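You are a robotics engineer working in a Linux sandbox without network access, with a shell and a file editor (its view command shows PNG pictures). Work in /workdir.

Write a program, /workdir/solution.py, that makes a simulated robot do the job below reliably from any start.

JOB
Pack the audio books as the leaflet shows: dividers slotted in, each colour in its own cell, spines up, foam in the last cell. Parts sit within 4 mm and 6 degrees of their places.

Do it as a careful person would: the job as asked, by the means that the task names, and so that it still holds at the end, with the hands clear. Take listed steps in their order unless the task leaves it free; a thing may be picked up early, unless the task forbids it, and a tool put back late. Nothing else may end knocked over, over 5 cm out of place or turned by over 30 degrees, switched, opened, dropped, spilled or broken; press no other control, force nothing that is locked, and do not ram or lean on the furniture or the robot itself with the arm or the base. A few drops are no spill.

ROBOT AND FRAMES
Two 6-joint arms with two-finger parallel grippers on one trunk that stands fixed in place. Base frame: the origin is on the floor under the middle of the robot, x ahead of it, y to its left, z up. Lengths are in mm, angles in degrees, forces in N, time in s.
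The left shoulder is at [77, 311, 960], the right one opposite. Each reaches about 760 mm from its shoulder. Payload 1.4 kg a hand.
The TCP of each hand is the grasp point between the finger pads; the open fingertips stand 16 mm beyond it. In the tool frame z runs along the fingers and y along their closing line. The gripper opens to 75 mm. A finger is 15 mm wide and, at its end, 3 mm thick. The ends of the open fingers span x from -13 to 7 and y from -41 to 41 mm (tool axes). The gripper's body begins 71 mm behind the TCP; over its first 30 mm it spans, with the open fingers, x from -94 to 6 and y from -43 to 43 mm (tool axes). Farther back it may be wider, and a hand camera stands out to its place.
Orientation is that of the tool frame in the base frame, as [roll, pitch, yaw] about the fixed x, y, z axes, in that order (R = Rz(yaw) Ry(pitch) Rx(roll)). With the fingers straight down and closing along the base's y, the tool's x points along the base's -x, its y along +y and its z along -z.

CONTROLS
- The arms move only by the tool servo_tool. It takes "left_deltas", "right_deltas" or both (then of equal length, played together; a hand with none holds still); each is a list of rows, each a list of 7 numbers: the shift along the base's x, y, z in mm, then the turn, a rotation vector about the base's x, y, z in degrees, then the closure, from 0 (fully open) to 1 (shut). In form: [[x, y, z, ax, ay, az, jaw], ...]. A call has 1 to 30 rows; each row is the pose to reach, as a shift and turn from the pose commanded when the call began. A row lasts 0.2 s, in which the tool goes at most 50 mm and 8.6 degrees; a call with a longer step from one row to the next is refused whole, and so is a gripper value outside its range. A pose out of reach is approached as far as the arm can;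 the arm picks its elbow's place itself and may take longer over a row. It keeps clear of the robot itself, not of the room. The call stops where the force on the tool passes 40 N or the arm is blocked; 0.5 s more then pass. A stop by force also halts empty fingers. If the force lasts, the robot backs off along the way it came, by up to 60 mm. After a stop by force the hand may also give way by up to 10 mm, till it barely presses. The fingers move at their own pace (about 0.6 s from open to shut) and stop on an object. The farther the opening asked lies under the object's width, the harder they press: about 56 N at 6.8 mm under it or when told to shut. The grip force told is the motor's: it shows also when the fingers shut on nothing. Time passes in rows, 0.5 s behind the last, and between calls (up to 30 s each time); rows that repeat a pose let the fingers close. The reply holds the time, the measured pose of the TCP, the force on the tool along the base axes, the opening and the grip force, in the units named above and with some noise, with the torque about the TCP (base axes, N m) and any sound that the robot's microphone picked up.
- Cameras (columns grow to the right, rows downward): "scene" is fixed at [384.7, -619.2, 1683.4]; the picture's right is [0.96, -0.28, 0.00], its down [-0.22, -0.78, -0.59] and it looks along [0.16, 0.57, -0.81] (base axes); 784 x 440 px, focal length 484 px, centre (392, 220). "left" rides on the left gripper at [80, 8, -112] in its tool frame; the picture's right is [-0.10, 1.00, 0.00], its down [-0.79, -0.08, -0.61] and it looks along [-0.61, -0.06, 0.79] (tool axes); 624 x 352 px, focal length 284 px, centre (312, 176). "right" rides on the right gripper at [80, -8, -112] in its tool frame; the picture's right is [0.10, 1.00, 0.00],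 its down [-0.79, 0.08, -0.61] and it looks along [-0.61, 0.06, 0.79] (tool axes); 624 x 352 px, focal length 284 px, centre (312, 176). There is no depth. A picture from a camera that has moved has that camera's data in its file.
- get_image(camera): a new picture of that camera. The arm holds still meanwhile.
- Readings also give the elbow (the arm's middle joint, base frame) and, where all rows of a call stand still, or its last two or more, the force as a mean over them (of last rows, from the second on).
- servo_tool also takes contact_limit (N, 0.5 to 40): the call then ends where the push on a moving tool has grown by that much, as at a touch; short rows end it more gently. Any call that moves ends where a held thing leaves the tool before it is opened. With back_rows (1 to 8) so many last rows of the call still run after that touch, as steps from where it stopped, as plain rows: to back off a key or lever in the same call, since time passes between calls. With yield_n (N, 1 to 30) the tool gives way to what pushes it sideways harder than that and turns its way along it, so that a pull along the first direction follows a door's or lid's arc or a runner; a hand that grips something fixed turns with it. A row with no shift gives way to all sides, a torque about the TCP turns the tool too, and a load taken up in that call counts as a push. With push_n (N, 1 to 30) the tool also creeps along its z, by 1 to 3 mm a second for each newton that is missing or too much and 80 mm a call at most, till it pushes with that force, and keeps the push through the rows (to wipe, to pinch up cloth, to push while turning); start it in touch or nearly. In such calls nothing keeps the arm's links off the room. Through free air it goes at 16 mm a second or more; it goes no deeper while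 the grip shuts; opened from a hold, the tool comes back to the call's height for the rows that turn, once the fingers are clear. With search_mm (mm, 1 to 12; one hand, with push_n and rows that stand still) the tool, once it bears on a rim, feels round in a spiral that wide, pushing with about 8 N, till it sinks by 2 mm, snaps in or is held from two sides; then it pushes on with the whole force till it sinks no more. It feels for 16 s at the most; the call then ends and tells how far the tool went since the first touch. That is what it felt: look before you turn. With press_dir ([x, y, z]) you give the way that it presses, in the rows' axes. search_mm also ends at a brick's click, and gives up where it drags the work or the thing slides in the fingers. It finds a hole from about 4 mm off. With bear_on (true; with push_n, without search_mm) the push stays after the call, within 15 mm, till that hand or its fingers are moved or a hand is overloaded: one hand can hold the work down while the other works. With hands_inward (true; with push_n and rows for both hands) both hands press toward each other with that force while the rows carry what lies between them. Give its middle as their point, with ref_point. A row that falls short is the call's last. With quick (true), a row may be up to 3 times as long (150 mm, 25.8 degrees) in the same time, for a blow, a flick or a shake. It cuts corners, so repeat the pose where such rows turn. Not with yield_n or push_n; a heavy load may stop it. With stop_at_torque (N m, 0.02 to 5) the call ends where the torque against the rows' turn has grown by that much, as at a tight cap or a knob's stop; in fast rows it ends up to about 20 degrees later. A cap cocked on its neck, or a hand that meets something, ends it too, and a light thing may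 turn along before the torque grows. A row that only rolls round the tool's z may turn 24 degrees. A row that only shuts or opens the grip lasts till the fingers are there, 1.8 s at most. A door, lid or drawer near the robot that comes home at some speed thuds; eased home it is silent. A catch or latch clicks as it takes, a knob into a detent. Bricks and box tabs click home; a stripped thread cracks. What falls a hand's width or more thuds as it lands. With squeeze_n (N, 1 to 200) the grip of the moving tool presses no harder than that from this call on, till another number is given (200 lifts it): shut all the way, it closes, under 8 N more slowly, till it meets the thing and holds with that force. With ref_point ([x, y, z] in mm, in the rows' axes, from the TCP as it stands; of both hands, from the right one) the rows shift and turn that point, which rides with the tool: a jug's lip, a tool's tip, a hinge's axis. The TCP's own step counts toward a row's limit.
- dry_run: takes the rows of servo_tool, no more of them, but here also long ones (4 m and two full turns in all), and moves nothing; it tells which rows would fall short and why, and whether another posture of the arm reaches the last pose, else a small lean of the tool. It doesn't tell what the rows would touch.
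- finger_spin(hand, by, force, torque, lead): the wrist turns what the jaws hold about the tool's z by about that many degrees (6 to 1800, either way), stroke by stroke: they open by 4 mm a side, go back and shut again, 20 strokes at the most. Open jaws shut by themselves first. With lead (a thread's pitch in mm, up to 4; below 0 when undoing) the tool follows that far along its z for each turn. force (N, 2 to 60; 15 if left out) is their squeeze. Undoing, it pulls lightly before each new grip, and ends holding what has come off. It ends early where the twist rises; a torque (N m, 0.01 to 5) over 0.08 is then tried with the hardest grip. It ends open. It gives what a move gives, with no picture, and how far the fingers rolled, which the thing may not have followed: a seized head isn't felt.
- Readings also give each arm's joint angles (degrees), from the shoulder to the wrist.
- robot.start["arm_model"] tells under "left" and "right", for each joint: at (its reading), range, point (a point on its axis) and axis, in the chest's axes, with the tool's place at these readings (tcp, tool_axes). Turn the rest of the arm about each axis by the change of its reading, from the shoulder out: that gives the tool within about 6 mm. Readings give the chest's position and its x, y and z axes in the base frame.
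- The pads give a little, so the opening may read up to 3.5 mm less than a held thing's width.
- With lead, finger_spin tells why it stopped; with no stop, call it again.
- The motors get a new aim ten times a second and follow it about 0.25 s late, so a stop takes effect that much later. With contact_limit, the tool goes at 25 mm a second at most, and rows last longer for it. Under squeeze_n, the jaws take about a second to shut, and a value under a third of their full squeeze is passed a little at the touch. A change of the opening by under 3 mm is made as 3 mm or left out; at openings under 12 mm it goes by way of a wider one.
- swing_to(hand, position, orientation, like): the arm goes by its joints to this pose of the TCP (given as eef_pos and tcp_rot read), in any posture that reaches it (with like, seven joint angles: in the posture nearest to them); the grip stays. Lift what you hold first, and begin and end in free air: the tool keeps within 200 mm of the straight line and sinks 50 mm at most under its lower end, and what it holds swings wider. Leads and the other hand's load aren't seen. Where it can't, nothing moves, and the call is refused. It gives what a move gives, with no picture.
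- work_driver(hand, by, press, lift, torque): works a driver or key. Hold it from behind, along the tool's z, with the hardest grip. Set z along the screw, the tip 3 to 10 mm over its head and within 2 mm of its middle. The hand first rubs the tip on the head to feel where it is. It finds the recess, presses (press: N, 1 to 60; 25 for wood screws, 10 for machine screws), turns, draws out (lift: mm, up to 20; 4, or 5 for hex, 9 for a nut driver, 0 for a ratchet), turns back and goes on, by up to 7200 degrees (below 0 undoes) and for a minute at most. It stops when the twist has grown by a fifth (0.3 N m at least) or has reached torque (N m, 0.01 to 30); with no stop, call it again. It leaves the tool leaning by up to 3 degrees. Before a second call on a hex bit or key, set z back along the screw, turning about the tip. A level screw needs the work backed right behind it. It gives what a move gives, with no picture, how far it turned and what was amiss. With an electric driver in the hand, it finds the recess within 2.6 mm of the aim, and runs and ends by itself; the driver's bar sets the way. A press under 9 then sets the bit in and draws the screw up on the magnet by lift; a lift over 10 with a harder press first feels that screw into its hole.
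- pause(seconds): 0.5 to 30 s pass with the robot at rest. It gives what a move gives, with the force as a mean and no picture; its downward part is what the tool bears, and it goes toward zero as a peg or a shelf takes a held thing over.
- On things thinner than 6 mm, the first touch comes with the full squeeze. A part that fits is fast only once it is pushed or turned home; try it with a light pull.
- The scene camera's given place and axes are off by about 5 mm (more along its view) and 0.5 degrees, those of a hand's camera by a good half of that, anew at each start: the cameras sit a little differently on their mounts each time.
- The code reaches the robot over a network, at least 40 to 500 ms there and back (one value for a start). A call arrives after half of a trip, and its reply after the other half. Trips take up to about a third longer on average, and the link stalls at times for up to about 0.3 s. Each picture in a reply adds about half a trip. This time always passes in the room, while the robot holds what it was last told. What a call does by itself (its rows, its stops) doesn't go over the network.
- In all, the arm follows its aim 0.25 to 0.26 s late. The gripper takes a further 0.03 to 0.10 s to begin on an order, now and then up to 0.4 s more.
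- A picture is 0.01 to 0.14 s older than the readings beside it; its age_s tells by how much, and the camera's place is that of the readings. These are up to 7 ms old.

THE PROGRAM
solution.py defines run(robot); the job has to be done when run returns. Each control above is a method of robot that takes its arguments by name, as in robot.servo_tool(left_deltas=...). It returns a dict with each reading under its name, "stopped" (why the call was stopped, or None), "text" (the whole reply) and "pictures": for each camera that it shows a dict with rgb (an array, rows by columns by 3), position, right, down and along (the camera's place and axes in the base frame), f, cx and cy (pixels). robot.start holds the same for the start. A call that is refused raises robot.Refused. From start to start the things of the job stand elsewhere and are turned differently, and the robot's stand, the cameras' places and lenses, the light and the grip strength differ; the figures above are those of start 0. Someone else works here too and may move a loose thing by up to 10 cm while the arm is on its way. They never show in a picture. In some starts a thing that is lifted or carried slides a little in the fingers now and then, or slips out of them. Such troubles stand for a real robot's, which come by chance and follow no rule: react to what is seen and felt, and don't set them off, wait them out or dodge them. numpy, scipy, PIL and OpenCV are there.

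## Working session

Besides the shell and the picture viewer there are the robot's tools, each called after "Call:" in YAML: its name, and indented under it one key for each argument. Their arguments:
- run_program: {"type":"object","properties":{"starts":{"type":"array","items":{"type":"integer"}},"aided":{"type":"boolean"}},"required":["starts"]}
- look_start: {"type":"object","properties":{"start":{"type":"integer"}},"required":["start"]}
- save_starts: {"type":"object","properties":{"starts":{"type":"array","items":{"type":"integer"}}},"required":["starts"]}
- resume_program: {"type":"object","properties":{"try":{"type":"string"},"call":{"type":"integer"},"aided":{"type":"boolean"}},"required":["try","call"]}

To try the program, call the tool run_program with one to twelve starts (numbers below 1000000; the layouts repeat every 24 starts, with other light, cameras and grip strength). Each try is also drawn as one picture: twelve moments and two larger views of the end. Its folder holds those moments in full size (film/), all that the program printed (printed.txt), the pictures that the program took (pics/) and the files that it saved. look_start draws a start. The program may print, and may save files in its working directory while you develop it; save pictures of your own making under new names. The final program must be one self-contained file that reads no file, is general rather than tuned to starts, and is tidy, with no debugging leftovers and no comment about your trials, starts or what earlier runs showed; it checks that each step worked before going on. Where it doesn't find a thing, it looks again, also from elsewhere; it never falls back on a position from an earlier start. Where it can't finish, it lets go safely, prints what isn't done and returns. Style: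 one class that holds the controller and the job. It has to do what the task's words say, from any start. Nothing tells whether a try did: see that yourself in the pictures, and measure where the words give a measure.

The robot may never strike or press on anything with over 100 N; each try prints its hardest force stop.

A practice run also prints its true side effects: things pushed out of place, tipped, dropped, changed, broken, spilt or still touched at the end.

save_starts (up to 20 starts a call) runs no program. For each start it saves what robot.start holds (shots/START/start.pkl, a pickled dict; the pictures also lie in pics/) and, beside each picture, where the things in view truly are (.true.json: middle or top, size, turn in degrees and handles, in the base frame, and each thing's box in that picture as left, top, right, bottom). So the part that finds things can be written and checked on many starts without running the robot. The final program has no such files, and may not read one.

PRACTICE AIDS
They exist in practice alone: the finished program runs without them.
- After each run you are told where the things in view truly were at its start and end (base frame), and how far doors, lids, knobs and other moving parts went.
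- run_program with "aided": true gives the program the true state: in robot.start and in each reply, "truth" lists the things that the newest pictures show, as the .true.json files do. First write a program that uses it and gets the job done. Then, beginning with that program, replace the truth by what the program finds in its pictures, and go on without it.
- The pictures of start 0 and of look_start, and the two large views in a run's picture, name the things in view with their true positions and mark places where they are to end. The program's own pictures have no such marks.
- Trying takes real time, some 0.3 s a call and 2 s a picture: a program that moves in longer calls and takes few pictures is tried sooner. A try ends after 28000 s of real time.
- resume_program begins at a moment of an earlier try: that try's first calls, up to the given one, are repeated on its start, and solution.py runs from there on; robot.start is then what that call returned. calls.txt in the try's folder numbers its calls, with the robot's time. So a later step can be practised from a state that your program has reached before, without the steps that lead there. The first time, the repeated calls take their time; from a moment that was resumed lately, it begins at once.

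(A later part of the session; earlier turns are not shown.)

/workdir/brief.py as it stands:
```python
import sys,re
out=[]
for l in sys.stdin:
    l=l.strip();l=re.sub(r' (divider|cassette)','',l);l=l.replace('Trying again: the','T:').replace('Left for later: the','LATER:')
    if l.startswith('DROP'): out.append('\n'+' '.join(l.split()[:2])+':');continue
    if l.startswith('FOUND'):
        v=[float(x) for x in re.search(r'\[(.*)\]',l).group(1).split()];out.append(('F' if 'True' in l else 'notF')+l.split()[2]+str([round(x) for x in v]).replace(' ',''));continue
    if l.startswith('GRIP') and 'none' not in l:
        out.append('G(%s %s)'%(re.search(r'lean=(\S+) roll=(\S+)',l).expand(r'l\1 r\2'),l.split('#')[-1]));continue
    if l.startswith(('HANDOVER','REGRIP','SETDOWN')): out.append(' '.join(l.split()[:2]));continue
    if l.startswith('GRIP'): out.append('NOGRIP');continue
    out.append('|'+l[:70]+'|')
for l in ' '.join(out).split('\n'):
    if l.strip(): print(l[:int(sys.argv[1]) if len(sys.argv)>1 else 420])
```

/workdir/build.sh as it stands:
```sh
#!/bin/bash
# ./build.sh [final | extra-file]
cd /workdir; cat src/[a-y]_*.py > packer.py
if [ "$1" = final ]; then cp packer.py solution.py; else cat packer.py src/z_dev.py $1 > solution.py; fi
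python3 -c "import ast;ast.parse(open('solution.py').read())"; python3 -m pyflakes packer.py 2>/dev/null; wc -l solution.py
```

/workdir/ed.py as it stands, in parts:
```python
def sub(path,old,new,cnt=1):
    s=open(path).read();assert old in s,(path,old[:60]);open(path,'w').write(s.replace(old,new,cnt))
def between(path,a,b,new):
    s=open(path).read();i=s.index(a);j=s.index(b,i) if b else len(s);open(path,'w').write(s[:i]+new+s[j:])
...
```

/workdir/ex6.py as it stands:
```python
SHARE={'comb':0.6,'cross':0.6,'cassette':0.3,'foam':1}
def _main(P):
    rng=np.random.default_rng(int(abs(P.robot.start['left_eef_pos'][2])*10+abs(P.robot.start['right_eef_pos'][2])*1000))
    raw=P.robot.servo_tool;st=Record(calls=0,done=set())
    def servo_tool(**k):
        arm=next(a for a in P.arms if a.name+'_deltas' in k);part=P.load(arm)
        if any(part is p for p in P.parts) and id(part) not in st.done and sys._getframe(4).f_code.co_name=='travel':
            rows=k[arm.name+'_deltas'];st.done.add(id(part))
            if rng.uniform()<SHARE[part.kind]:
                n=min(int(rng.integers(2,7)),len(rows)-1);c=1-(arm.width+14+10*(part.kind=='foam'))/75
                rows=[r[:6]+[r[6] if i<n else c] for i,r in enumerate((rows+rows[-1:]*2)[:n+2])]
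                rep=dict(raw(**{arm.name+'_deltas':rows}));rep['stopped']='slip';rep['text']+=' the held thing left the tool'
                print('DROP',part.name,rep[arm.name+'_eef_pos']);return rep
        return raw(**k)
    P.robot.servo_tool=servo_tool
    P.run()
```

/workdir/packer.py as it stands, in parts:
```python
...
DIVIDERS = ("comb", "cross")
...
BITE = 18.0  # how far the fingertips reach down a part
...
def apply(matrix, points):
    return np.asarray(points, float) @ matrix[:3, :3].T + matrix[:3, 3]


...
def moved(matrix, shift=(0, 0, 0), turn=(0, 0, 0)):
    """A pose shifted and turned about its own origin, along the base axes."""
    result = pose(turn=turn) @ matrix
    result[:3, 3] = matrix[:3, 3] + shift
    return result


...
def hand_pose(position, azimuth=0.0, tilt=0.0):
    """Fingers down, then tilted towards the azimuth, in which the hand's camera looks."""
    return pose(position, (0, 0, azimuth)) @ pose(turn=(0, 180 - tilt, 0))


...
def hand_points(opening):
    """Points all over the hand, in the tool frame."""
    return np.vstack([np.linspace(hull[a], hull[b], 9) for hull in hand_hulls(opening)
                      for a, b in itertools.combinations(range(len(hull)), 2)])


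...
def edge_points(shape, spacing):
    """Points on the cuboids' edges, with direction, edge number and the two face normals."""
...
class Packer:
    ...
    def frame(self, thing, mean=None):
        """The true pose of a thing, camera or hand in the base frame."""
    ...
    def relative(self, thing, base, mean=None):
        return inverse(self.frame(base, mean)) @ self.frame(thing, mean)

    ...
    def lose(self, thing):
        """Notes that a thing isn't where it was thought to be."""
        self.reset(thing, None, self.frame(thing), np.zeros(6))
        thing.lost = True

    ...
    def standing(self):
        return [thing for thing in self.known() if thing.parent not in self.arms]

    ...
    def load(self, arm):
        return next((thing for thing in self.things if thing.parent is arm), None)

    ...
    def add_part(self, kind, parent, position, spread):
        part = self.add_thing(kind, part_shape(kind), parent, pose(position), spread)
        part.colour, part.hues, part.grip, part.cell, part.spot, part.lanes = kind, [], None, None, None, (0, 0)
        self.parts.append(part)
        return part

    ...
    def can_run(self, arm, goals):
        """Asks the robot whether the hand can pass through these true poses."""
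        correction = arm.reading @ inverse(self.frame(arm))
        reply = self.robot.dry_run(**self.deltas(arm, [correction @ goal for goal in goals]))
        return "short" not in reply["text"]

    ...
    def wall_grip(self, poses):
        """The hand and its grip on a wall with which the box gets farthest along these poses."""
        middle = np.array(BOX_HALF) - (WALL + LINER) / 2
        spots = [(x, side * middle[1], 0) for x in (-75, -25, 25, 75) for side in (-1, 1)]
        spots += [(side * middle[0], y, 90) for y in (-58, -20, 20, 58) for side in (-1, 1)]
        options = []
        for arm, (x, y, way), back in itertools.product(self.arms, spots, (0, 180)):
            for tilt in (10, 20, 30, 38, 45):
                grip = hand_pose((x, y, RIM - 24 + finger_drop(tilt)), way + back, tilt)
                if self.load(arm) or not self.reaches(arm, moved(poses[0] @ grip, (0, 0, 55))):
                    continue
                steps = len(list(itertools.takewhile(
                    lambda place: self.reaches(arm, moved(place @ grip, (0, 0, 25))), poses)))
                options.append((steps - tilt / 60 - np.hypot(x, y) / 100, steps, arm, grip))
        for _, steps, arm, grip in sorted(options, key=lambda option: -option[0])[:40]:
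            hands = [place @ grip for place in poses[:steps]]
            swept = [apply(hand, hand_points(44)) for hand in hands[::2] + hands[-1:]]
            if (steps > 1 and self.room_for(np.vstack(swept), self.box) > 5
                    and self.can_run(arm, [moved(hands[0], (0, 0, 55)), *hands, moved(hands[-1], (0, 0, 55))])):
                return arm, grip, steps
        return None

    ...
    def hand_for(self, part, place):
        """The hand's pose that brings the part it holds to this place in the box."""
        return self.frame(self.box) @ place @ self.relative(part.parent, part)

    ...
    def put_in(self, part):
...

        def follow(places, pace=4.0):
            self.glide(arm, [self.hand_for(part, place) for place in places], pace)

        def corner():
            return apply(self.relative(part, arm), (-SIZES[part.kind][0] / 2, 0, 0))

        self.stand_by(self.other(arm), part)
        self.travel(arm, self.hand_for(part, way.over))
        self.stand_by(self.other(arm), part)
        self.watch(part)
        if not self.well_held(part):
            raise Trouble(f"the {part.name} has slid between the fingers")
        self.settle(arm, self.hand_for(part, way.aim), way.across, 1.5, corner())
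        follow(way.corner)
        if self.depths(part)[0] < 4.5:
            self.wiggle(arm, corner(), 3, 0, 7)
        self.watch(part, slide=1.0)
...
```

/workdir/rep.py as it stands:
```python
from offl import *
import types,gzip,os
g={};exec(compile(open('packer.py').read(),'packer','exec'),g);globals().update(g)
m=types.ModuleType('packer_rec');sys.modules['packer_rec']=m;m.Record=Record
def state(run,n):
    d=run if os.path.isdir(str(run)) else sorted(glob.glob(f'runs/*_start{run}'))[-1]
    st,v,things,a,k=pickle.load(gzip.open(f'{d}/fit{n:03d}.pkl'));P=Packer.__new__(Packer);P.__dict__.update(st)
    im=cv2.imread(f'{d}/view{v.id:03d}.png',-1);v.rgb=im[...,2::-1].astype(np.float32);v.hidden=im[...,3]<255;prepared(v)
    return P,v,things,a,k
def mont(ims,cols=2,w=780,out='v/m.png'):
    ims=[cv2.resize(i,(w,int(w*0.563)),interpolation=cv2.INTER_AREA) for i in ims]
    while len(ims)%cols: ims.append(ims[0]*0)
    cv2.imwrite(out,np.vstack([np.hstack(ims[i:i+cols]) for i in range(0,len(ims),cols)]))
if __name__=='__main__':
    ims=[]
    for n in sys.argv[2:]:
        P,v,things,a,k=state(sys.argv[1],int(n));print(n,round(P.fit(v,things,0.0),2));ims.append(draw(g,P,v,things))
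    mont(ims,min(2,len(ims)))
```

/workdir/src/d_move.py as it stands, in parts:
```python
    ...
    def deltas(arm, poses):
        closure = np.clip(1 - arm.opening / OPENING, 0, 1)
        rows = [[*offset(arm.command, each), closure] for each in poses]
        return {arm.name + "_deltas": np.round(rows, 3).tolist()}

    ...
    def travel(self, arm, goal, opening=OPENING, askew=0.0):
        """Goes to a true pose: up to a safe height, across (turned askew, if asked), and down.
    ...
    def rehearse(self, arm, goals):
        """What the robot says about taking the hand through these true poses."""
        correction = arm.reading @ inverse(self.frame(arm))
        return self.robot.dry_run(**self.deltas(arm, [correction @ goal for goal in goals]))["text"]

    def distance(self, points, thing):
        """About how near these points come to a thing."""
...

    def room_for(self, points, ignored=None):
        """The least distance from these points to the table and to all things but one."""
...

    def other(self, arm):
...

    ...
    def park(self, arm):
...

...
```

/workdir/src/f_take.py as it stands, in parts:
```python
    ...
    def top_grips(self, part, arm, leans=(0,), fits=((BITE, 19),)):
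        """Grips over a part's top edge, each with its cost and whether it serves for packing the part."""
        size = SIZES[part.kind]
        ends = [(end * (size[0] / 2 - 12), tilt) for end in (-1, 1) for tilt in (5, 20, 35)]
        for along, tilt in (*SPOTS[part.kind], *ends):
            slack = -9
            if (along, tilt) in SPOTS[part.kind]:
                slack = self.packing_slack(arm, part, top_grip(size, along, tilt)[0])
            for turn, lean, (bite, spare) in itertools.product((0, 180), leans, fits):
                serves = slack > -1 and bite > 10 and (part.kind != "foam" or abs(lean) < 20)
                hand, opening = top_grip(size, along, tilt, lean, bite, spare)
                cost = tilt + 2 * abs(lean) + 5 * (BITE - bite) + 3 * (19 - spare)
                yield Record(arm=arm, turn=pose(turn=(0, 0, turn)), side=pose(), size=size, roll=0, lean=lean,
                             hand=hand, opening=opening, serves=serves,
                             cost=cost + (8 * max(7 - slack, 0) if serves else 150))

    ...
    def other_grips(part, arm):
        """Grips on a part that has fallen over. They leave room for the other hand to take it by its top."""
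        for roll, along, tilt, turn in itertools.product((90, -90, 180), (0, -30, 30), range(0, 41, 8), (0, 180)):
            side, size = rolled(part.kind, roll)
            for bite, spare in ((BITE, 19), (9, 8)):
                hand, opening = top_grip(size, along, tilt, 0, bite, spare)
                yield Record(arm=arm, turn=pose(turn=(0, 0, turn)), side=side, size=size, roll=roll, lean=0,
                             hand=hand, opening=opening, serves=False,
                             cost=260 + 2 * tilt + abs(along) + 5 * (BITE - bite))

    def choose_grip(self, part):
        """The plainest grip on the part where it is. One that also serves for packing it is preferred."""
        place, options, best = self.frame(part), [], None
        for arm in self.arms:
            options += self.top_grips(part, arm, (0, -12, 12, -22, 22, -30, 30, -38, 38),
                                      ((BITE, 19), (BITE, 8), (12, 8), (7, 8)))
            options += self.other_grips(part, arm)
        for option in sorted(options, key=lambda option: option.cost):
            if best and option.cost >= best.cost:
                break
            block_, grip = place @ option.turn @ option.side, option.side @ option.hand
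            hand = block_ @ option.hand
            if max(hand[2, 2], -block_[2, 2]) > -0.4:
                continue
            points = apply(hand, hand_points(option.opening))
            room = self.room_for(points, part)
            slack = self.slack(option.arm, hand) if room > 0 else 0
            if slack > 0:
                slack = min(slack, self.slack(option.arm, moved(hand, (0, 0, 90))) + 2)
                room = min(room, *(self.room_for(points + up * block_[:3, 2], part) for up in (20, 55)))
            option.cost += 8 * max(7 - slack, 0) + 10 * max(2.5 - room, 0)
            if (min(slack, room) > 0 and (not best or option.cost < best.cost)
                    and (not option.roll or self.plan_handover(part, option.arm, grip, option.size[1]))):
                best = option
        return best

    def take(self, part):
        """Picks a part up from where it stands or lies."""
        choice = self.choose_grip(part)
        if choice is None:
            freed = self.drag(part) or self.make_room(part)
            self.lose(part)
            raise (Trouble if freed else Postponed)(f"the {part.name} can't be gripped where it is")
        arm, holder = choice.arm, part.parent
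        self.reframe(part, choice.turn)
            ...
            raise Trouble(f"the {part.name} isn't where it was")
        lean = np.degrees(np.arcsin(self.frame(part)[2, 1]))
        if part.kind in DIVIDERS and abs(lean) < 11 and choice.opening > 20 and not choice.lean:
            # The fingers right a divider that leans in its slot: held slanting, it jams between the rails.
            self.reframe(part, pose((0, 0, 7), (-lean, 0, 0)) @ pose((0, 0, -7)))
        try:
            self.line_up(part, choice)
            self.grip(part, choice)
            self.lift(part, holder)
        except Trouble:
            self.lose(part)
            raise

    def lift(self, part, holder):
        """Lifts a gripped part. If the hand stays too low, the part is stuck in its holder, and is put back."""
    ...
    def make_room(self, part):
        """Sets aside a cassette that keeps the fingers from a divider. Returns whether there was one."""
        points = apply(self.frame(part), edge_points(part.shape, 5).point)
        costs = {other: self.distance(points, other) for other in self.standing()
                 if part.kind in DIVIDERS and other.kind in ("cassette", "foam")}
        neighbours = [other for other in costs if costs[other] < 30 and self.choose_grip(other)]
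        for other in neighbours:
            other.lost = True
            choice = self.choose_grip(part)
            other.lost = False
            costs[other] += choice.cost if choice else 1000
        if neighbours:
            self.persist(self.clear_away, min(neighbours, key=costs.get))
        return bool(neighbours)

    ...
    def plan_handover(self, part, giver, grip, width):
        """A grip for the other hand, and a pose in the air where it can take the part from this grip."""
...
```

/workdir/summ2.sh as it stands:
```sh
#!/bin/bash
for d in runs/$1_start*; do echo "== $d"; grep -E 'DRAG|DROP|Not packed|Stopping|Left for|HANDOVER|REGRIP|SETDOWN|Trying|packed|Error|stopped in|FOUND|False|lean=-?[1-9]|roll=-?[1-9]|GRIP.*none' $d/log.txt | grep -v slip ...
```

```bash
cd /workdir; export OMP_NUM_THREADS=1 OPENBLAS_NUM_THREADS=1
grep -c "meet the other" runs/0{24,25,26,27,28,30}*/log.txt | grep -v ':0'
python3 - <<'E'
from ed import *
sub(E,'''            if (steps > 1 and self.room_for(np.vstack(swept), self.box) > 5
                    and self.can_run(arm, [moved(hands[0], (0, 0, 55)), *hands, moved(hands[-1], (0, 0, 55))])):
''','''            if steps > 1 and self.room_for(np.vstack(swept), self.box) > 5 and "short" not in self.rehearse(
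                    arm, [moved(hands[0], (0, 0, 55)), *hands, moved(hands[-1], (0, 0, 55))]):
''')
sub(G,'''        self.travel(arm, self.hand_for(part, way.over))
''','''        # A cross divider passes the cassettes askew, as it would be out of reach if it fell between their rows.
        passing = part.kind == "cross" and abs(self.relative(arm, self.box)[1, 3]) > 200
        self.travel(arm, self.hand_for(part, way.over), askew=-25 * arm.side * passing)
''')
between(F,'''    def choose_grip(self, part):''','''    def take(self, part):''','''    def choose_grip(self, part):
        """The plainest grip on the part where it is. One that also serves for packing it is preferred."""
        place, options, best = self.frame(part), [], None
        for arm in self.arms:
            options += self.top_grips(part, arm, (0, -12, 12, -22, 22, -30, 30, -38, 38),
                                      ((BITE, 19), (BITE, 8), (12, 8), (7, 8)))
            options += self.other_grips(part, arm)
        for option in options:
            option.cost += 20 * part.failed.count(option.style) ** 2
        for option in sorted(options, key=lambda option: option.cost):
            if best and option.cost >= best.cost:
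                break
            arm, width, block_ = option.arm, option.size[1], place @ option.turn @ option.side
            hand = block_ @ option.hand
            if max(hand[2, 2], -block_[2, 2]) > -0.4:
                continue
            points = apply(hand, hand_points(option.opening))
            room = self.room_for(points, part)
            slack = self.slack(arm, hand) if room > 0 else 0
            if slack > 0:
                slack = min(slack, self.slack(arm, moved(hand, (0, 0, 90))) + 2)
                room = min(room, *(self.room_for(points + up * block_[:3, 2], part) for up in (20, 55)),
                           *(self.room_for(apply(hand, hand_points(gap)), part) + 1
                             for gap in np.arange(width, option.opening, 8)))
            option.cost += 8 * max(7 - slack, 0) + 10 * max(2.5 - room, 0)
            if min(slack, room) <= 0 or (best and option.cost >= best.cost):
                continue
            if hand[0, 3] < 320 and "body" in self.rehearse(arm, [hand]):
                continue
            if not option.roll or self.plan_handover(part, arm, option.side @ option.hand, width):
                best = option
        return best

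''')
sub(F,'''                             hand=hand, opening=opening, serves=serves,
''','''                             hand=hand, opening=opening, serves=serves, style=(arm.name, 0, np.sign(lean), bite),
''')
sub(F,'''                             hand=hand, opening=opening, serves=False,
''','''                             hand=hand, opening=opening, serves=False, style=(arm.name, roll, along, bite),
''')
sub(F,'''            self.lift(part, holder)
        except Trouble:
            self.lose(part)
''','''            self.lift(part, holder)
        except Trouble:
            part.failed += [choice.style] * (not part.lost)
            self.lose(part)
''')
sub(F,'''        """Sets aside a cassette that keeps the fingers from a divider. Returns whether there was one."""
        points = apply(self.frame(part), edge_points(part.shape, 5).point)
        costs = {other: self.distance(points, other) for other in self.standing()
                 if part.kind in DIVIDERS and other.kind in ("cassette", "foam")}
''','''        """Sets aside a part of a later step that keeps the fingers from this one. Returns whether there was one."""
        points = apply(self.frame(part), edge_points(part.shape, 5).point)
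        later = ("cassette", "foam") if part.kind in DIVIDERS else ("foam",)
        costs = {other: self.distance(points, other) for other in self.standing()
                 if other.kind in later and other is not part}
''')
sub(C,'''        part.colour, part.hues, part.grip, part.cell, part.spot, part.lanes = kind, [], None, None, None, (0, 0)
''','''        part.colour, part.hues, part.grip, part.failed = kind, [], None, []
        part.cell, part.spot, part.lanes = None, None, (0, 0)
''')
E
grep -n "lose(part)" src/f_take.py; sed -n '/def choose_grip/,/def take/p' src/f_take.py | tail -8; cat ed.py
```

```text
80:            self.lose(part)
93:            self.lose(part)
105:            self.lose(part)
                continue
            if hand[0, 3] < 320 and "body" in self.rehearse(arm, [hand]):
                continue
            if not option.roll or self.plan_handover(part, arm, option.side @ option.hand, width):
                best = option
        return best

    def take(self, part):
def sub(path,old,new,cnt=1):
    s=open(path).read();assert old in s,(path,old[:60]);open(path,'w').write(s.replace(old,new,cnt))
def between(path,a,b,new):
    s=open(path).read();i=s.index(a);j=s.index(b,i) if b else len(s);open(path,'w').write(s[:i]+new+s[j:])
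A,B,C,S,D,E,F,G,H,Z=['src/'+n+'.py' for n in'a_head b_core c_survey c_tsearch d_move e_box f_take g_put h_job z_dev'.split()]
```

```bash
cd /workdir; sed -i "s/^SHARE=.*/SHARE={'comb':0.3,'cross':0.45,'cassette':0.1,'foam':0.5}/; s/rng.integers(2,7)/rng.integers(2,7+3*(part.kind=='cross'))/" ex6.py; ./build.sh ex6.py
```

```text
2227 solution.py
```

Call:
run_program:
  starts: [226,227,228,229,230,231]
  aided: true

```text
start 226: the program ran to its end; ended at 1262 s after 412 calls; force stops 0; side effects: tapes cross1 on the floor; tapes cross2 is still touched; picture: runs/031_start226/film.png
truly, at the start (base frame, mm): cassette box middle [636.0, 51.0, 768.0], turned -91.0 degrees; comb divider middle [495.0, 442.0, 770.0], turned 0.0 degrees; cross divider middle [495.0, 482.0, 770.0], turned 0.0 degrees; cross divider middle [495.0, -282.0, 770.0], turned 0.0 degrees; cross divider middle [495.0, -322.0, 770.0], turned 0.0 degrees; boxed cassette middle [429.0, -155.0, 781.0], turned -90.0 degrees; boxed cassette middle [561.0, 395.0, 781.0], turned -90.0 degrees; boxed cassette middle [561.0, -235.0, 781.0], turned -90.0 degrees; boxed cassette middle [561.0, 355.0, 781.0], turned -90.0 degrees; boxed cassette middle [429.0, -195.0, 781.0], turned -90.0 degrees; boxed cassette middle [429.0, 395.0, 781.0], turned -90.0 degrees; boxed cassette middle [429.0, -235.0, 781.0], turned -90.0 degrees; boxed cassette middle [561.0, 315.0, 781.0], turned -90.0 degrees; boxed cassette middle [429.0, 355.0, 781.0], turned -90.0 degrees; boxed cassette middle [561.0, -155.0, 781.0], turned -90.0 degrees; boxed cassette middle [429.0, -115.0, 781.0], turned -90.0 degrees
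truly, at the end (base frame, mm): cassette box middle [452.0, 25.0, 768.0], turned -88.0 degrees; comb divider middle [452.0, 25.0, 773.0], turned -88.0 degrees; cross divider middle [451.0, 65.0, 773.0], turned 2.0 degrees; cross divider middle [294.0, -53.0, 1.0], turned 100.0 degrees; cross divider middle [501.0, -332.0, 884.0], turned 0.0 degrees; boxed cassette middle [418.0, -174.0, 781.0], turned -90.0 degrees; boxed cassette middle [561.0, 395.0, 781.0], turned -90.0 degrees; boxed cassette middle [549.0, -253.0, 781.0], turned -90.0 degrees; boxed cassette middle [561.0, 355.0, 781.0], turned -90.0 degrees; boxed cassette middle [418.0, -214.0, 781.0], turned -90.0 degrees; boxed cassette middle [429.0, 395.0, 781.0], turned -90.0 degrees; boxed cassette middle [417.0, -249.0, 782.0], turned -90.0 degrees; boxed cassette middle [395.0, 194.0, 775.0], turned -90.0 degrees; boxed cassette middle [429.0, 355.0, 781.0], turned -90.0 degrees; boxed cassette middle [433.0, -296.0, 768.0], turned -104.0 degrees; boxed cassette middle [405.0, -134.0, 781.0], turned -90.0 degrees

start 227: the program ran to its end; ended at 1257 s after 631 calls; force stops 0; side effects: tapes purple0 is still touched; picture: runs/031_start227/film.png
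truly, at the start (base frame, mm): cassette box middle [597.0, 41.0, 768.0], turned -99.0 degrees; comb divider middle [395.0, 442.0, 770.0], turned 0.0 degrees; cross divider middle [395.0, 482.0, 770.0], turned 0.0 degrees; cross divider middle [395.0, -282.0, 770.0], turned 0.0 degrees; cross divider middle [395.0, -322.0, 770.0], turned 0.0 degrees; boxed cassette middle [329.0, -155.0, 781.0], turned -90.0 degrees; boxed cassette middle [461.0, 395.0, 781.0], turned -90.0 degrees; boxed cassette middle [461.0, -235.0, 781.0], turned -90.0 degrees; boxed cassette middle [461.0, 355.0, 781.0], turned -90.0 degrees; boxed cassette middle [329.0, -195.0, 781.0], turned -90.0 degrees; boxed cassette middle [329.0, 395.0, 781.0], turned -90.0 degrees; boxed cassette middle [329.0, -235.0, 781.0], turned -90.0 degrees; boxed cassette middle [461.0, 315.0, 781.0], turned -90.0 degrees; boxed cassette middle [329.0, 355.0, 781.0], turned -90.0 degrees; boxed cassette middle [461.0, -155.0, 781.0], turned -90.0 degrees; boxed cassette middle [329.0, -115.0, 781.0], turned -90.0 degrees
truly, at the end (base frame, mm): cassette box middle [409.0, 21.0, 768.0], turned -90.0 degrees; comb divider middle [410.0, 21.0, 773.0], turned -90.0 degrees; cross divider middle [410.0, 62.0, 773.0], turned 0.0 degrees; cross divider middle [409.0, 21.0, 773.0], turned 1.0 degrees; cross divider middle [411.0, -20.0, 773.0], turned 0.0 degrees; boxed cassette middle [467.0, 93.0, 784.0], turned -90.0 degrees; boxed cassette middle [468.0, 76.0, 784.0], turned -90.0 degrees; boxed cassette middle [469.0, 50.0, 784.0], turned -89.0 degrees; boxed cassette middle [466.0, 33.0, 784.0], turned -90.0 degrees; boxed cassette middle [468.0, 12.0, 784.0], turned -90.0 degrees; boxed cassette middle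 [469.0, -5.0, 784.0], turned -89.0 degrees; boxed cassette middle [467.0, -32.0, 784.0], turned -89.0 degrees; boxed cassette middle [466.0, -49.0, 784.0], turned -90.0 degrees; boxed cassette middle [354.0, 74.0, 784.0], turned -90.0 degrees; boxed cassette middle [352.0, 92.0, 784.0], turned -90.0 degrees; boxed cassette middle [351.0, 31.0, 784.0], turned -89.0 degrees

start 228: the program ran to its end; ended at 1303 s after 597 calls; force stops 0; side effects: none; picture: runs/031_start228/film.png
truly, at the start (base frame, mm): cassette box middle [582.0, 74.0, 768.0], turned -94.0 degrees; comb divider middle [395.0, 442.0, 770.0], turned 0.0 degrees; cross divider middle [395.0, 482.0, 770.0], turned 0.0 degrees; cross divider middle [395.0, -282.0, 770.0], turned 0.0 degrees; cross divider middle [395.0, -322.0, 770.0], turned 0.0 degrees; boxed cassette middle [329.0, -155.0, 781.0], turned -90.0 degrees; boxed cassette middle [461.0, 395.0, 781.0], turned -90.0 degrees; boxed cassette middle [461.0, -235.0, 781.0], turned -90.0 degrees; boxed cassette middle [461.0, 355.0, 781.0], turned -90.0 degrees; boxed cassette middle [329.0, -195.0, 781.0], turned -90.0 degrees; boxed cassette middle [329.0, 395.0, 781.0], turned -90.0 degrees; boxed cassette middle [329.0, -235.0, 781.0], turned -90.0 degrees; boxed cassette middle [461.0, 315.0, 781.0], turned -90.0 degrees; boxed cassette middle [329.0, 355.0, 781.0], turned -90.0 degrees; boxed cassette middle [461.0, -155.0, 781.0], turned -90.0 degrees; boxed cassette middle [329.0, -115.0, 781.0], turned -90.0 degrees
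truly, at the end (base frame, mm): cassette box middle [408.0, 20.0, 768.0], turned -89.0 degrees; comb divider middle [409.0, 19.0, 773.0], turned 91.0 degrees; cross divider middle [408.0, 19.0, 773.0], turned 1.0 degrees; cross divider middle [408.0, -22.0, 773.0], turned 1.0 degrees; boxed cassette middle [465.0, 88.0, 784.0], turned -88.0 degrees; boxed cassette middle [467.0, 71.0, 784.0], turned -88.0 degrees; boxed cassette middle [465.0, 49.0, 784.0], turned -89.0 degrees; boxed cassette middle [467.0, 31.0, 784.0], turned -90.0 degrees; boxed cassette middle [465.0, 8.0, 784.0], turned -90.0 degrees; boxed cassette middle [467.0, -11.0, 784.0], turned -89.0 degrees; boxed cassette middle [468.0, -32.0, 784.0], turned -90.0 degrees; boxed cassette middle [468.0, -51.0, 784.0], turned -89.0 degrees; boxed cassette middle [352.0, 70.0, 784.0], turned -90.0 degrees; boxed cassette middle [349.0, 90.0, 784.0], turned -89.0 degrees; boxed cassette middle [350.0, 29.0, 784.0], turned -89.0 degrees; boxed cassette middle [352.0, 49.0, 784.0], turned -90.0 degrees

start 229: the program ran to its end; ended at 840 s after 307 calls; force stops 1, the hardest at 40 N; side effects: tapes cross1 is still touched; picture: runs/031_start229/film.png
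truly, at the start (base frame, mm): cassette box middle [621.0, 90.0, 768.0], turned 93.0 degrees; comb divider middle [495.0, 442.0, 770.0], turned 0.0 degrees; cross divider middle [495.0, 482.0, 770.0], turned 0.0 degrees; cross divider middle [495.0, -282.0, 770.0], turned 0.0 degrees; cross divider middle [495.0, -322.0, 770.0], turned 0.0 degrees; boxed cassette middle [429.0, -155.0, 781.0], turned -90.0 degrees; boxed cassette middle [561.0, 395.0, 781.0], turned -90.0 degrees; boxed cassette middle [561.0, -235.0, 781.0], turned -90.0 degrees; boxed cassette middle [561.0, 355.0, 781.0], turned -90.0 degrees; boxed cassette middle [429.0, -195.0, 781.0], turned -90.0 degrees; boxed cassette middle [429.0, 395.0, 781.0], turned -90.0 degrees; boxed cassette middle [429.0, -235.0, 781.0], turned -90.0 degrees; boxed cassette middle [561.0, 315.0, 781.0], turned -90.0 degrees; boxed cassette middle [429.0, 355.0, 781.0], turned -90.0 degrees; boxed cassette middle [561.0, -155.0, 781.0], turned -90.0 degrees; boxed cassette middle [429.0, -115.0, 781.0], turned -90.0 degrees
truly, at the end (base frame, mm): cassette box middle [453.0, 16.0, 768.0], turned 91.0 degrees; comb divider middle [453.0, 17.0, 773.0], turned -89.0 degrees; cross divider middle [452.0, 57.0, 773.0], turned 0.0 degrees; cross divider middle [492.0, -293.0, 878.0], turned 1.0 degrees; cross divider middle [453.0, -25.0, 773.0], turned 1.0 degrees; boxed cassette middle [420.0, -179.0, 781.0], turned -90.0 degrees; boxed cassette middle [561.0, 395.0, 781.0], turned -90.0 degrees; boxed cassette middle [433.0, -324.0, 781.0], turned -90.0 degrees; boxed cassette middle [561.0, 355.0, 781.0], turned -90.0 degrees; boxed cassette middle [421.0, -219.0, 781.0], turned -90.0 degrees; boxed cassette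 middle [429.0, 395.0, 781.0], turned -90.0 degrees; boxed cassette middle [445.0, -259.0, 781.0], turned -90.0 degrees; boxed cassette middle [561.0, 315.0, 781.0], turned -90.0 degrees; boxed cassette middle [429.0, 355.0, 781.0], turned -90.0 degrees; boxed cassette middle [551.0, -179.0, 781.0], turned -90.0 degrees; boxed cassette middle [420.0, -139.0, 781.0], turned -90.0 degrees

start 230: the program ran to its end; ended at 2012 s after 827 calls; force stops 0; side effects: tapes filler is still touched; picture: runs/031_start230/film.png
truly, at the start (base frame, mm): cassette box middle [618.0, 27.0, 768.0], turned 28.0 degrees; comb divider middle [445.0, 392.0, 770.0], turned 0.0 degrees; cross divider middle [445.0, 432.0, 770.0], turned 0.0 degrees; cross divider middle [445.0, -332.0, 770.0], turned 0.0 degrees; cross divider middle [445.0, -372.0, 770.0], turned 0.0 degrees; boxed cassette middle [379.0, -205.0, 781.0], turned -90.0 degrees; boxed cassette middle [511.0, 345.0, 781.0], turned -90.0 degrees; boxed cassette middle [511.0, -285.0, 781.0], turned -90.0 degrees; boxed cassette middle [511.0, 305.0, 781.0], turned -90.0 degrees; boxed cassette middle [379.0, -245.0, 781.0], turned -90.0 degrees; boxed cassette middle [379.0, 345.0, 781.0], turned -90.0 degrees; boxed cassette middle [379.0, -285.0, 781.0], turned -90.0 degrees; boxed cassette middle [511.0, 265.0, 781.0], turned -90.0 degrees; boxed cassette middle [379.0, 305.0, 781.0], turned -90.0 degrees; boxed cassette middle [511.0, -205.0, 781.0], turned -90.0 degrees; boxed cassette middle [379.0, -165.0, 781.0], turned -90.0 degrees
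truly, at the end (base frame, mm): cassette box middle [414.0, 0.0, 768.0], turned 89.0 degrees; comb divider middle [413.0, 0.0, 773.0], turned -91.0 degrees; cross divider middle [414.0, 42.0, 773.0], turned -1.0 degrees; cross divider middle [413.0, 1.0, 773.0], turned -1.0 degrees; cross divider middle [414.0, -40.0, 773.0], turned -1.0 degrees; boxed cassette middle [355.0, -70.0, 784.0], turned -91.0 degrees; boxed cassette middle [356.0, -51.0, 784.0], turned -90.0 degrees; boxed cassette middle [356.0, -28.0, 784.0], turned -91.0 degrees; boxed cassette middle [356.0, -10.0, 784.0], turned -91.0 degrees; boxed cassette middle [356.0, 15.0, 784.0], turned -90.0 degrees; boxed cassette middle [356.0, 32.0, 784.0], turned -90.0 degrees; boxed cassette middle [357.0, 54.0, 784.0], turned -91.0 degrees; boxed cassette middle [358.0, 71.0, 784.0], turned -91.0 degrees; boxed cassette middle [472.0, -52.0, 784.0], turned -91.0 degrees; boxed cassette middle [471.0, -70.0, 784.0], turned -91.0 degrees; boxed cassette middle [473.0, -10.0, 784.0], turned -91.0 degrees

start 231: the program ran to its end; ended at 618 s after 201 calls; force stops 0; side effects: none; picture: runs/031_start231/film.png
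truly, at the start (base frame, mm): cassette box middle [619.0, 55.0, 768.0], turned -81.0 degrees; comb divider middle [495.0, 442.0, 770.0], turned 0.0 degrees; cross divider middle [495.0, 482.0, 770.0], turned 0.0 degrees; cross divider middle [495.0, -282.0, 770.0], turned 0.0 degrees; cross divider middle [495.0, -322.0, 770.0], turned 0.0 degrees; boxed cassette middle [429.0, -155.0, 781.0], turned -90.0 degrees; boxed cassette middle [561.0, 395.0, 781.0], turned -90.0 degrees; boxed cassette middle [561.0, -235.0, 781.0], turned -90.0 degrees; boxed cassette middle [561.0, 355.0, 781.0], turned -90.0 degrees; boxed cassette middle [429.0, -195.0, 781.0], turned -90.0 degrees; boxed cassette middle [429.0, 395.0, 781.0], turned -90.0 degrees; boxed cassette middle [429.0, -235.0, 781.0], turned -90.0 degrees; boxed cassette middle [561.0, 315.0, 781.0], turned -90.0 degrees; boxed cassette middle [429.0, 355.0, 781.0], turned -90.0 degrees; boxed cassette middle [561.0, -155.0, 781.0], turned -90.0 degrees; boxed cassette middle [429.0, -115.0, 781.0], turned -90.0 degrees
truly, at the end (base frame, mm): cassette box middle [453.0, 16.0, 768.0], turned -90.0 degrees; comb divider middle [453.0, 17.0, 773.0], turned -90.0 degrees; cross divider middle [493.0, 453.0, 758.0], turned 0.0 degrees; cross divider middle [452.0, 16.0, 773.0], turned 0.0 degrees; cross divider middle [453.0, -26.0, 773.0], turned 0.0 degrees; boxed cassette middle [429.0, -155.0, 781.0], turned -90.0 degrees; boxed cassette middle [394.0, 186.0, 775.0], turned -90.0 degrees; boxed cassette middle [561.0, -235.0, 781.0], turned -90.0 degrees; boxed cassette middle [561.0, 355.0, 781.0], turned -90.0 degrees; boxed cassette middle [429.0, -195.0, 781.0], turned -90.0 degrees; boxed cassette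 middle [393.0, 146.0, 775.0], turned -90.0 degrees; boxed cassette middle [429.0, -235.0, 781.0], turned -90.0 degrees; boxed cassette middle [561.0, 315.0, 781.0], turned -90.0 degrees; boxed cassette middle [429.0, 355.0, 781.0], turned -90.0 degrees; boxed cassette middle [561.0, -155.0, 781.0], turned -90.0 degrees; boxed cassette middle [429.0, -115.0, 781.0], turned -90.0 degrees
```

```bash
cd /workdir; ./summ2.sh 031 26
```

```text
== runs/031_start226
DROP cross: F650[530,303,796,82,3,-37] NOGRIP |DRAG False cross to [530.  302.8 796.1] #84| NOGRIP NOGRIP G(l0 r-90 84) NOGRIP NOGRIP SETDOWN white |T: cross can't be gripped where it is| F828[535,296,792,82,2,-39] G(l0 r-90 107) |!! call 118 320.4 heard: thud | stopped in row 4 (left hand): the held| F933[554,275,791,93,-3,-40] G(l0 r-90 125) HANDOVER cross 
DROP cross: F668[545,-137,790,-87,12,25] NOGRIP |DRAG True cross to [ 536.7 -128.1  790.1] #192| |T: cross can't be gripped where it is| F717[539,-134,789,-88,13,24] NOGRIP |DRAG False cross to [ 538.7 -134.3  788.9] #198| NOGRIP NOGRIP G(l0 r90 198) SETDOWN green |T: cross can't be gripped where it is| F993[539,-134,789,-88,13,24] G(l0 r90 223) |!! call 234 653.7 heard: thud, thud | stopped in row 25 (right hand): |
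== runs/031_start227
DROP cross: F825[433,355,818,88,-20,-20] G(l0 r-90 92) HANDOVER cross 
DROP purple: F520[400,232,749,90,0,0] G(l0 r-90 513) HANDOVER purple |T: far end of the purple doesn't go in| |T: purple caught on the rim| |LATER: far end of the purple doesn't go in| |T: right hand doesn't get to its place| |T: right hand doesn't get to its place| |T: right hand doesn't get to its place| |Stopping: the right hand doesn't get to its place| |T: right hand doesn't get to its place| |T: right hand does
== runs/031_start228
DROP comb: F405[430,345,817,88,-15,-15] G(l0 r-90 64) HANDOVER comb 
DROP cross: F424[412,-218,818,-88,-20,20] G(l0 r90 148) HANDOVER cross |The box is packed.|
== runs/031_start229
DROP cross: F526[498,-256,747,60,0,0] NOGRIP |DRAG False cross to [ 497.9 -256.3  747. ] #128| NOGRIP NOGRIP |T:re is no room to set the yellow down| |T:re is no room to set the yellow down| |T:re is no room to set the yellow down| |T:re is no room to set the yellow down| NOGRIP |DRAG False cross to [ 497.9 -256.2  747.1] #136| NOGRIP |T: right hand doesn't get to its place| F238[430,-242,746,0,0,-1] |T: right hand d
== runs/031_start230
DROP cross: F378[455,-165,784,43,26,10] |T: blue caught on the rim| |T: blue caught on the rim| |T: blue caught on the rim| 
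DROP green: F372[390,393,770,91,0,0] G(l0 r-90 415) HANDOVER green 
DROP orange: F600[486,-145,745,0,0,0] 
DROP foam: F1219[661,249,757,88,-24,-25] G(l0 r-90 639) |T: right hand doesn't see the foam in the other| |T: right hand doesn't see the foam in the other| |LATER: right hand doesn't see the foam in the other| SETDOWN foam G(l0 r-90 688) |T: fingers don't get down to the foam| F1149[620,94,755,-90,1,1] G(l0 r90 712) SETDOWN foam |T: foam can't be passed to the other hand| G(l0 r90 729) |!! call 756 1821.0 stopped in 
== runs/031_start231
DROP cross: F256[493,472,747,59,0,0] NOGRIP |DRAG False cross to [493.2 471.9 746.7] #87| NOGRIP NOGRIP SETDOWN red |T: cross can't be gripped where it is| F303[493,472,747,61,0,0] NOGRIP |DRAG False cross to [492.9 472.5 746.6] #109| NOGRIP SETDOWN blue |T: cross can't be gripped where it is| F463[492,473,748,62,0,0] NOGRIP |DRAG False cross to [492.5 473.  747.9] #130| |LATER: cross can't be gripped where it is| F4
```

```bash
cd /workdir; grep -A75 'HANDOVER purple' runs/031_start227/log.txt | grep -v '^      fit' | cut -c1-170 | head -42; grep -B2 -m2 "doesn't get to" runs/031_start227/log.txt | cut -c1-220
```

```text
HANDOVER purple cassette right at=[-38.    0.   68.9] tilt=38 lean=0 roll=0 open=36 serves=True cost=38 #538
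   seen [-110.6  -26.5  115. ] [ -2.1 -25.6 125.8] in hand [-35.4   0.3  65.1  -0.1 139.6  -0.2] #543
      try [ 4.  -1.9  1.6  0.3  0.6 -0.8] [ 0.9  0.1 -5.1  0.   0.5  0.2]
      try [ 0.  -1.9 -1.6 -0.1  0.2 -0.3] [ 1.2  0.9 -3.1  0.4  0.3  0.1]
      try [ 1.5 -0.9  0.1  0.1  0.3 -0.4] [ 1.4  1.4 -3.3  0.5  0.2  0.1]
      try [ 0.   0.2  0.1 -0.1  0.1  0.1] [ 1.6  1.6 -3.1  0.6  0.2  0. ]
   settle [-107.6  -25.4   84. ] [  0.4 -25.5  98.9] #547
   !! call 548 1126.3 right hand out of reach, approached as far as the arm can: row 15 (row 15: the arm would meet the robot's body; short by 4.0 mm and 0.0 degrees) [[3
   glide [-111.7  -31.4   48. ] [ -3.6 -30.5  62.3] #549
   seen [-112.7  -30.7   48.9] [ -4.4 -30.5  60.9] in hand [-36.7   0.2  63.2  -0.1 138.4  -0.1] #551
   !! call 552 1129.5 right hand out of reach, approached as far as the arm can: row 2 (row 2: the arm would meet the robot's body; short by 3.0 mm and 0.0 degrees) [[313
   glide [-113.1  -31.3   49.1] [ -4.8 -31.2  61.3] #552
   seen [-112.9  -30.5   49. ] [ -4.5 -30.5  60.1] in hand [-37.1   0.1  62.6  -0.2 137.9  -0.1] #554
Trying again: the far end of the purple cassette doesn't go in
   glide [-115.7  -34.1  122.7] [ -7.2 -34.1 133.3] #555
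   seen [-110.8  -29.   109.7] [ -2.8 -28.2 124.4] in hand [-37.3   0.1  62.8  -0.2 138.2  -0. ] #558
      try [ 2.4 -2.  -1.3  0.4  0.6 -0.3] [0. 0. 0. 0. 0. 0.]
      try [ 1.  -0.3 -1.4 -0.2  0.2 -0.4] [ 1.   0.8  0.2  0.2 -0.3  0. ]
   settle [-109.4  -26.4   84.2] [ -1.4 -25.6  98.9] #560
   !! call 561 1142.8 right hand out of reach, approached as far as the arm can: row 12 (row 12: the arm would meet the robot's body; short by 4.0 mm and 0.0 degrees) [[3
   glide [-113.  -31.   55.] [ -4.9 -30.8  69. ] #562
   !! call 563 1144.6 right hand out of reach, approached as far as the arm can: row 1 (row 1: the arm would meet the robot's body; short by 5.0 mm and 0.0 degrees) [[311
   wiggle [-112.7  -31.    54.3] [ -4.6 -30.9  68.5] #563
   seen [-113.1  -30.5   53.9] [ -5.  -30.7  67.8] in hand [-37.2   0.1  62.4  -0.2 138.1   0. ] #565
Trying again: the purple cassette caught on the rim
   glide [-116.4  -34.   121.7] [ -8.3 -34.1 134.9] #566
   seen [-112.4  -28.6  107.4] [ -4.3 -27.9 121.6] in hand [-36.7   0.2  62.3  -0.2 138.2   0.1] #569
      try [ 7.  -4.  -0.7  0.5  1.  -1.1] [0. 0. 0. 0. 0. 0.]
      try [ 2.1 -0.8  0.6 -0.1  0.4 -0.1] [ 2.7  2.3  2.5  0.7 -0.5 -0.1]
      try [ 1.4 -0.4 -0.1  0.1 -0.1 -0.2] [ 2.8  2.5  3.1  0.7 -0.7 -0.1]
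   settle [-108.4  -26.5   83. ] [ -0.5 -26.3  98.4] #572
   !! call 573 1159.8 right hand out of reach, approached as far as the arm can: row 14 (row 14: the arm would meet the robot's body; short by 6.0 mm and 0.0 degrees) [[3
   glide [-112.5  -31.2   54. ] [ -4.4 -31.1  68.3] #574
   !! call 575 1161.6 right hand out of reach, approached as far as the arm can: row 1 (row 1: the arm would meet the robot's body; short by 5.0 mm and 1.0 degrees) [[313
   wiggle [-112.9  -31.2   52.6] [ -4.9 -31.1  66.9] #575
   seen [-110.9  -32.    52.5] [ -2.8 -32.6  66.7] in hand [-37.3   0.1  62.3  -0.3 138.2   0.2] #577
   !! call 578 1164.0 right hand out of reach, approached as far as the arm can: row 2 (row 2: the arm would meet the robot's body; short by 5.0 mm and 0.0 degrees) [[313
   glide [-111.5  -32.3   53.2] [ -3.5 -33.1  67.3] #578
   seen [-110.6  -31.4   52.3] [ -2.5 -32.5  66.6] in hand [-37.5  -0.1  62.5  -0.7 138.2  -0. ] #580
Left for later: the far end of the purple cassette doesn't go in
   glide [-111.4  -33.4  121.9] [ -3.3 -33.9 135.7] #581
   !! call 585 1180.1 right hand out of reach, approached as far as the arm can: row 9 (row 9: the arm would meet the robot's body; short by 9.0 mm and 0.0 degrees) [[312.9, 148.1, 837.4]]
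      try [ 1.1 -7.9 -4.1  0.7  0.6 -0.6] [0. 0. 0. 0. 0. 0.]
Trying again: the right hand doesn't get to its place
--
   !! call 591 1191.3 right hand out of reach, approached as far as the arm can: row 8 (row 8: the arm would meet the robot's body; short by 4.0 mm and 0.0 degrees) [[311.5, 147.3, 836.6]]
      try [ 3.  -8.5 -3.2  1.1  0.9 -1.1] [0. 0. 0. 0. 0. 0.]
Trying again: the right hand doesn't get to its place
```

```bash
cd /workdir; cat ex8.py | head -30; cat ex7.py | head -20; head -3 runs/031_start231/calls.txt | cut -c1-200; grep -n -B8 -m1 "GRIP cross divider none" runs/031_start231/log.txt | cut -c1-120;  grep -n -B8 -m1 "GRIP cross divider none" runs/031_start229/log.txt | cut -c1-120
```

```text
def _main(P):
    R=P.robot.r;arm=P.arms[0]
    def txt(rep): return [l[:150] for l in rep['text'].split('\n') if not l.startswith(('left_','right_','chest','left joints'))]
    def go(rows,show=False):
        rep=R.servo_tool(left_deltas=[[*r,0,0,0,0] for r in rows]);P.take_reading(arm,rep)
        if show: print('   TEXT',txt(rep))
        return arm.reading[:3,3].copy()
    print(arm.limits.T)
    for trial,(start,tilt,step,n,off) in enumerate((((540,200,900),20,(12,0,0),8,(0,0,0)),((540,200,900),20,(30,0,0),4,(-8,0,8)),((440,230,960),0,(20,0,0),8,(0,0,0)),((440,230,960),0,(20,0,10),8,(-8,0,0)),((400,230,900),10,(2,0,0),2,(0,0,0)),((400,230,900),10,(2,0,0),2,(0,0,5)))):
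        P.travel(arm,hand_pose((420,200,930),0,20))
        hand=hand_pose(start,12,tilt);P.drive(arm,[hand],rest=5)
        print('TRIAL',trial,'cmd',arm.command[:3,3],'read',arm.reading[:3,3],arm.angles)
        r=go([np.array(step)*k for k in range(1,n+1)],True);print('  read',r,arm.angles)
        aim=moved(arm.reading,off);eul=Rotation.from_matrix(aim[:3,:3]).as_euler('xyz',degrees=True)
        try:
            rep=R.swing_to(hand='left',position=aim[:3,3].tolist(),orientation=eul.tolist(),like=np.insert(arm.angles,2,0).tolist());P.take_reading(arm,rep)
            print('  swing',txt(rep),'miss',offset(aim,arm.reading),arm.angles)
        except R.Refused as e: print('  REFUSED',e)
        back=np.array([-100,40,0.]);a0=arm.angles
        r=go([back*k/5 for k in range(1,6)]+[back]*4)
        lead=P.jacobian(arm,arm.angles)@(P.SAG+P.PLAY*np.sign(arm.angles-a0))
        cmd=moved(arm.reading,lead[:3],lead[3:])
        print('  => command minus aim',offset(aim,moved(cmd,-back)))
        arm.command=cmd;arm.trim=np.zeros(6)
def _main(P):
    R=P.robot;P.survey()
    for arm in P.arms:
        P.park(P.other(arm));x,y,_=P.ground(P.racks[arm.side<0])
        for back,side,roll in ((15,0,0),(0,0,0),(-8,0,0),(-16,0,0),(-25,0,0),(-8,0,0),(5,0,0),(10,25,60),(0,25,60),(-10,25,60),(10,-25,-60),(0,-25,-60),(-10,-25,-60),(20,0,90),(5,0,90),(-10,0,90)):
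            tcp=np.array([x-90-2*back,y-arm.side*(60+2*side),TABLE+215]);az=np.degrees(np.arctan2(*(tcp-arm.pivots[0])[1::-1]))
            hand=hand_pose(tcp,az,back)@pose(turn=(arm.side*side,0,0))@pose(turn=(0,0,-arm.side*roll))
            if not P.reaches(arm,hand): print('RES',arm.name,back,side,roll,'no');continue
            P.travel(arm,hand);v0=P.snap(arm.camera);R.pause(seconds=2);v=P.snap(arm.camera)
            sh=cv2.phaseCorrelate(v.rgb[:130].mean(2),v0.rgb[:130].mean(2),cv2.createHanningWindow((624,130),cv2.CV_32F))[0]
            keep=P.mean.copy(),P.covariance.copy();F=P.frame(arm)
            m=P.fit(v,P.standing())
            if not m>.45:
                best=(m,P.frame(arm))
                for j in (3,4,5):
                    for d in (-8,-6,-4,-2,2,4,6,8):
                        P.mean,P.covariance=keep[0].copy(),keep[1].copy();P.mean[arm.states[j]]+=d;P.covariance[arm.states[j],arm.states[j]]+=1
                        mm=_fit(P,v,P.standing(),0.2)
                        if mm>best[0]: best=(mm,P.frame(arm))
                m,G=best
1 0.2 s get_image
2 5.2 s servo_tool
3 5.6 s get_image
101-      fit 70 view 26 left rackx21 m=0.60 z=3.6
102-      fit 71 view 27 left rackx21 m=0.65 z=2.3
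103-      fit 72 view 28 left rackx21 m=0.56 z=2.4
104-SEARCH 1 cross divider [490.1 461.5 865.2]
105-      fit 73 view 26 left crossx1 m=0.85 z=1.4
106-      fit 74 view 27 left crossx1 m=0.62 z=1.5
107-      fit 75 view 28 left crossx1 m=0.62 z=0.9
108-FOUND True 256 cross divider [493.2 471.9 746.7  58.9   0.1   0.2] m=0.62
109:GRIP cross divider none
143-      fit 95 view 40 right rackx21 m=0.68 z=3.7
144-      fit 96 view 41 right rackx21 m=0.68 z=3.2
145-      fit 97 view 42 right rackx21 m=0.66 z=4.1
146-SEARCH 1 cross divider [ 487.4 -265.2  863.5]
147-      fit 98 view 40 right crossx1 m=0.95 z=0.6
148-      fit 99 view 41 right crossx1 m=0.69 z=1.6
149-      fit 100 view 42 right crossx1 m=0.75 z=0.9
150-FOUND True 526 cross divider [ 497.9 -256.3  747.    60.5   -0.5   -0.4] m=0.75
151:GRIP cross divider none
```

```bash
cd /workdir; cat > ex9.py <<'E'
import re
def _main(P):
    out=[]
    for arm in P.arms:
        P.park(P.other(arm));P.travel(arm,hand_pose((400,arm.side*200,950),0,10))
        for y in (-150,0,150,300,450):
          for z in (760,800,840,900,980):
            for az,tilt in ((0,0),(0,20),(0,42),(-45,25),(-90,20),(45,25),(-150,15)):
                if arm.side<0 and (y not in(0,300) or z not in (800,900)): continue
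                goals=[hand_pose((x,arm.side*y,z),arm.side*az,tilt) for x in range(420,130,-10)]
                t=P.robot.dry_run(**P.deltas(arm,goals))['text']
                out.append((arm.name,y,z,az,tilt,goals,t))
    pickle.dump((out,[{k:v for k,v in a.__dict__.items() if k!='camera'} for a in P.arms]),open('body.pkl','wb'))
E
./build.sh ex9.py
```

```text
2224 solution.py
```

Call:
run_program:
  starts: [227]
  aided: true

```text
start 227: the program ran to its end; ended at 45 s after 207 calls; force stops 0; side effects: none; picture: runs/032_start227/film.png
truly, at the start (base frame, mm): cassette box middle [597.0, 41.0, 768.0], turned -99.0 degrees; comb divider middle [395.0, 442.0, 770.0], turned 0.0 degrees; cross divider middle [395.0, 482.0, 770.0], turned 0.0 degrees; cross divider middle [395.0, -282.0, 770.0], turned 0.0 degrees; cross divider middle [395.0, -322.0, 770.0], turned 0.0 degrees; boxed cassette middle [329.0, -155.0, 781.0], turned -90.0 degrees; boxed cassette middle [461.0, 395.0, 781.0], turned -90.0 degrees; boxed cassette middle [461.0, -235.0, 781.0], turned -90.0 degrees; boxed cassette middle [461.0, 355.0, 781.0], turned -90.0 degrees; boxed cassette middle [329.0, -195.0, 781.0], turned -90.0 degrees; boxed cassette middle [329.0, 395.0, 781.0], turned -90.0 degrees; boxed cassette middle [329.0, -235.0, 781.0], turned -90.0 degrees; boxed cassette middle [461.0, 315.0, 781.0], turned -90.0 degrees; boxed cassette middle [329.0, 355.0, 781.0], turned -90.0 degrees; boxed cassette middle [461.0, -155.0, 781.0], turned -90.0 degrees; boxed cassette middle [329.0, -115.0, 781.0], turned -90.0 degrees
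truly, at the end (base frame, mm): cassette box middle [597.0, 41.0, 768.0], turned -99.0 degrees; comb divider middle [395.0, 442.0, 770.0], turned 0.0 degrees; cross divider middle [395.0, 482.0, 770.0], turned 0.0 degrees; cross divider middle [395.0, -282.0, 770.0], turned 0.0 degrees; cross divider middle [395.0, -322.0, 770.0], turned 0.0 degrees; boxed cassette middle [329.0, -155.0, 781.0], turned -90.0 degrees; boxed cassette middle [461.0, 395.0, 781.0], turned -90.0 degrees; boxed cassette middle [461.0, -235.0, 781.0], turned -90.0 degrees; boxed cassette middle [461.0, 355.0, 781.0], turned -90.0 degrees; boxed cassette middle [329.0, -195.0, 781.0], turned -90.0 degrees; boxed cassette middle [329.0, 395.0, 781.0], turned -90.0 degrees; boxed cassette middle [329.0, -235.0, 781.0], turned -90.0 degrees; boxed cassette middle [461.0, 315.0, 781.0], turned -90.0 degrees; boxed cassette middle [329.0, 355.0, 781.0], turned -90.0 degrees; boxed cassette middle [461.0, -155.0, 781.0], turned -90.0 degrees; boxed cassette middle [329.0, -115.0, 781.0], turned -90.0 degrees
```

```bash
cd /workdir; cat > t23.py <<'E'
from rep import *
import re
out,arms=pickle.load(open('runs/032_start227/body.pkl','rb'))
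print(out[40][-1][:700])
E
python3 t23.py
```

```text
left hand would fall short: row 16, 17, 18, 19, 20, 21, 22, 23, 24, 25, 26, 27, 28, 29 (row 16: the arm would meet the robot's body; short by 10.0 mm and 0.0 degrees; no clear posture reaches the last pose from here)
```

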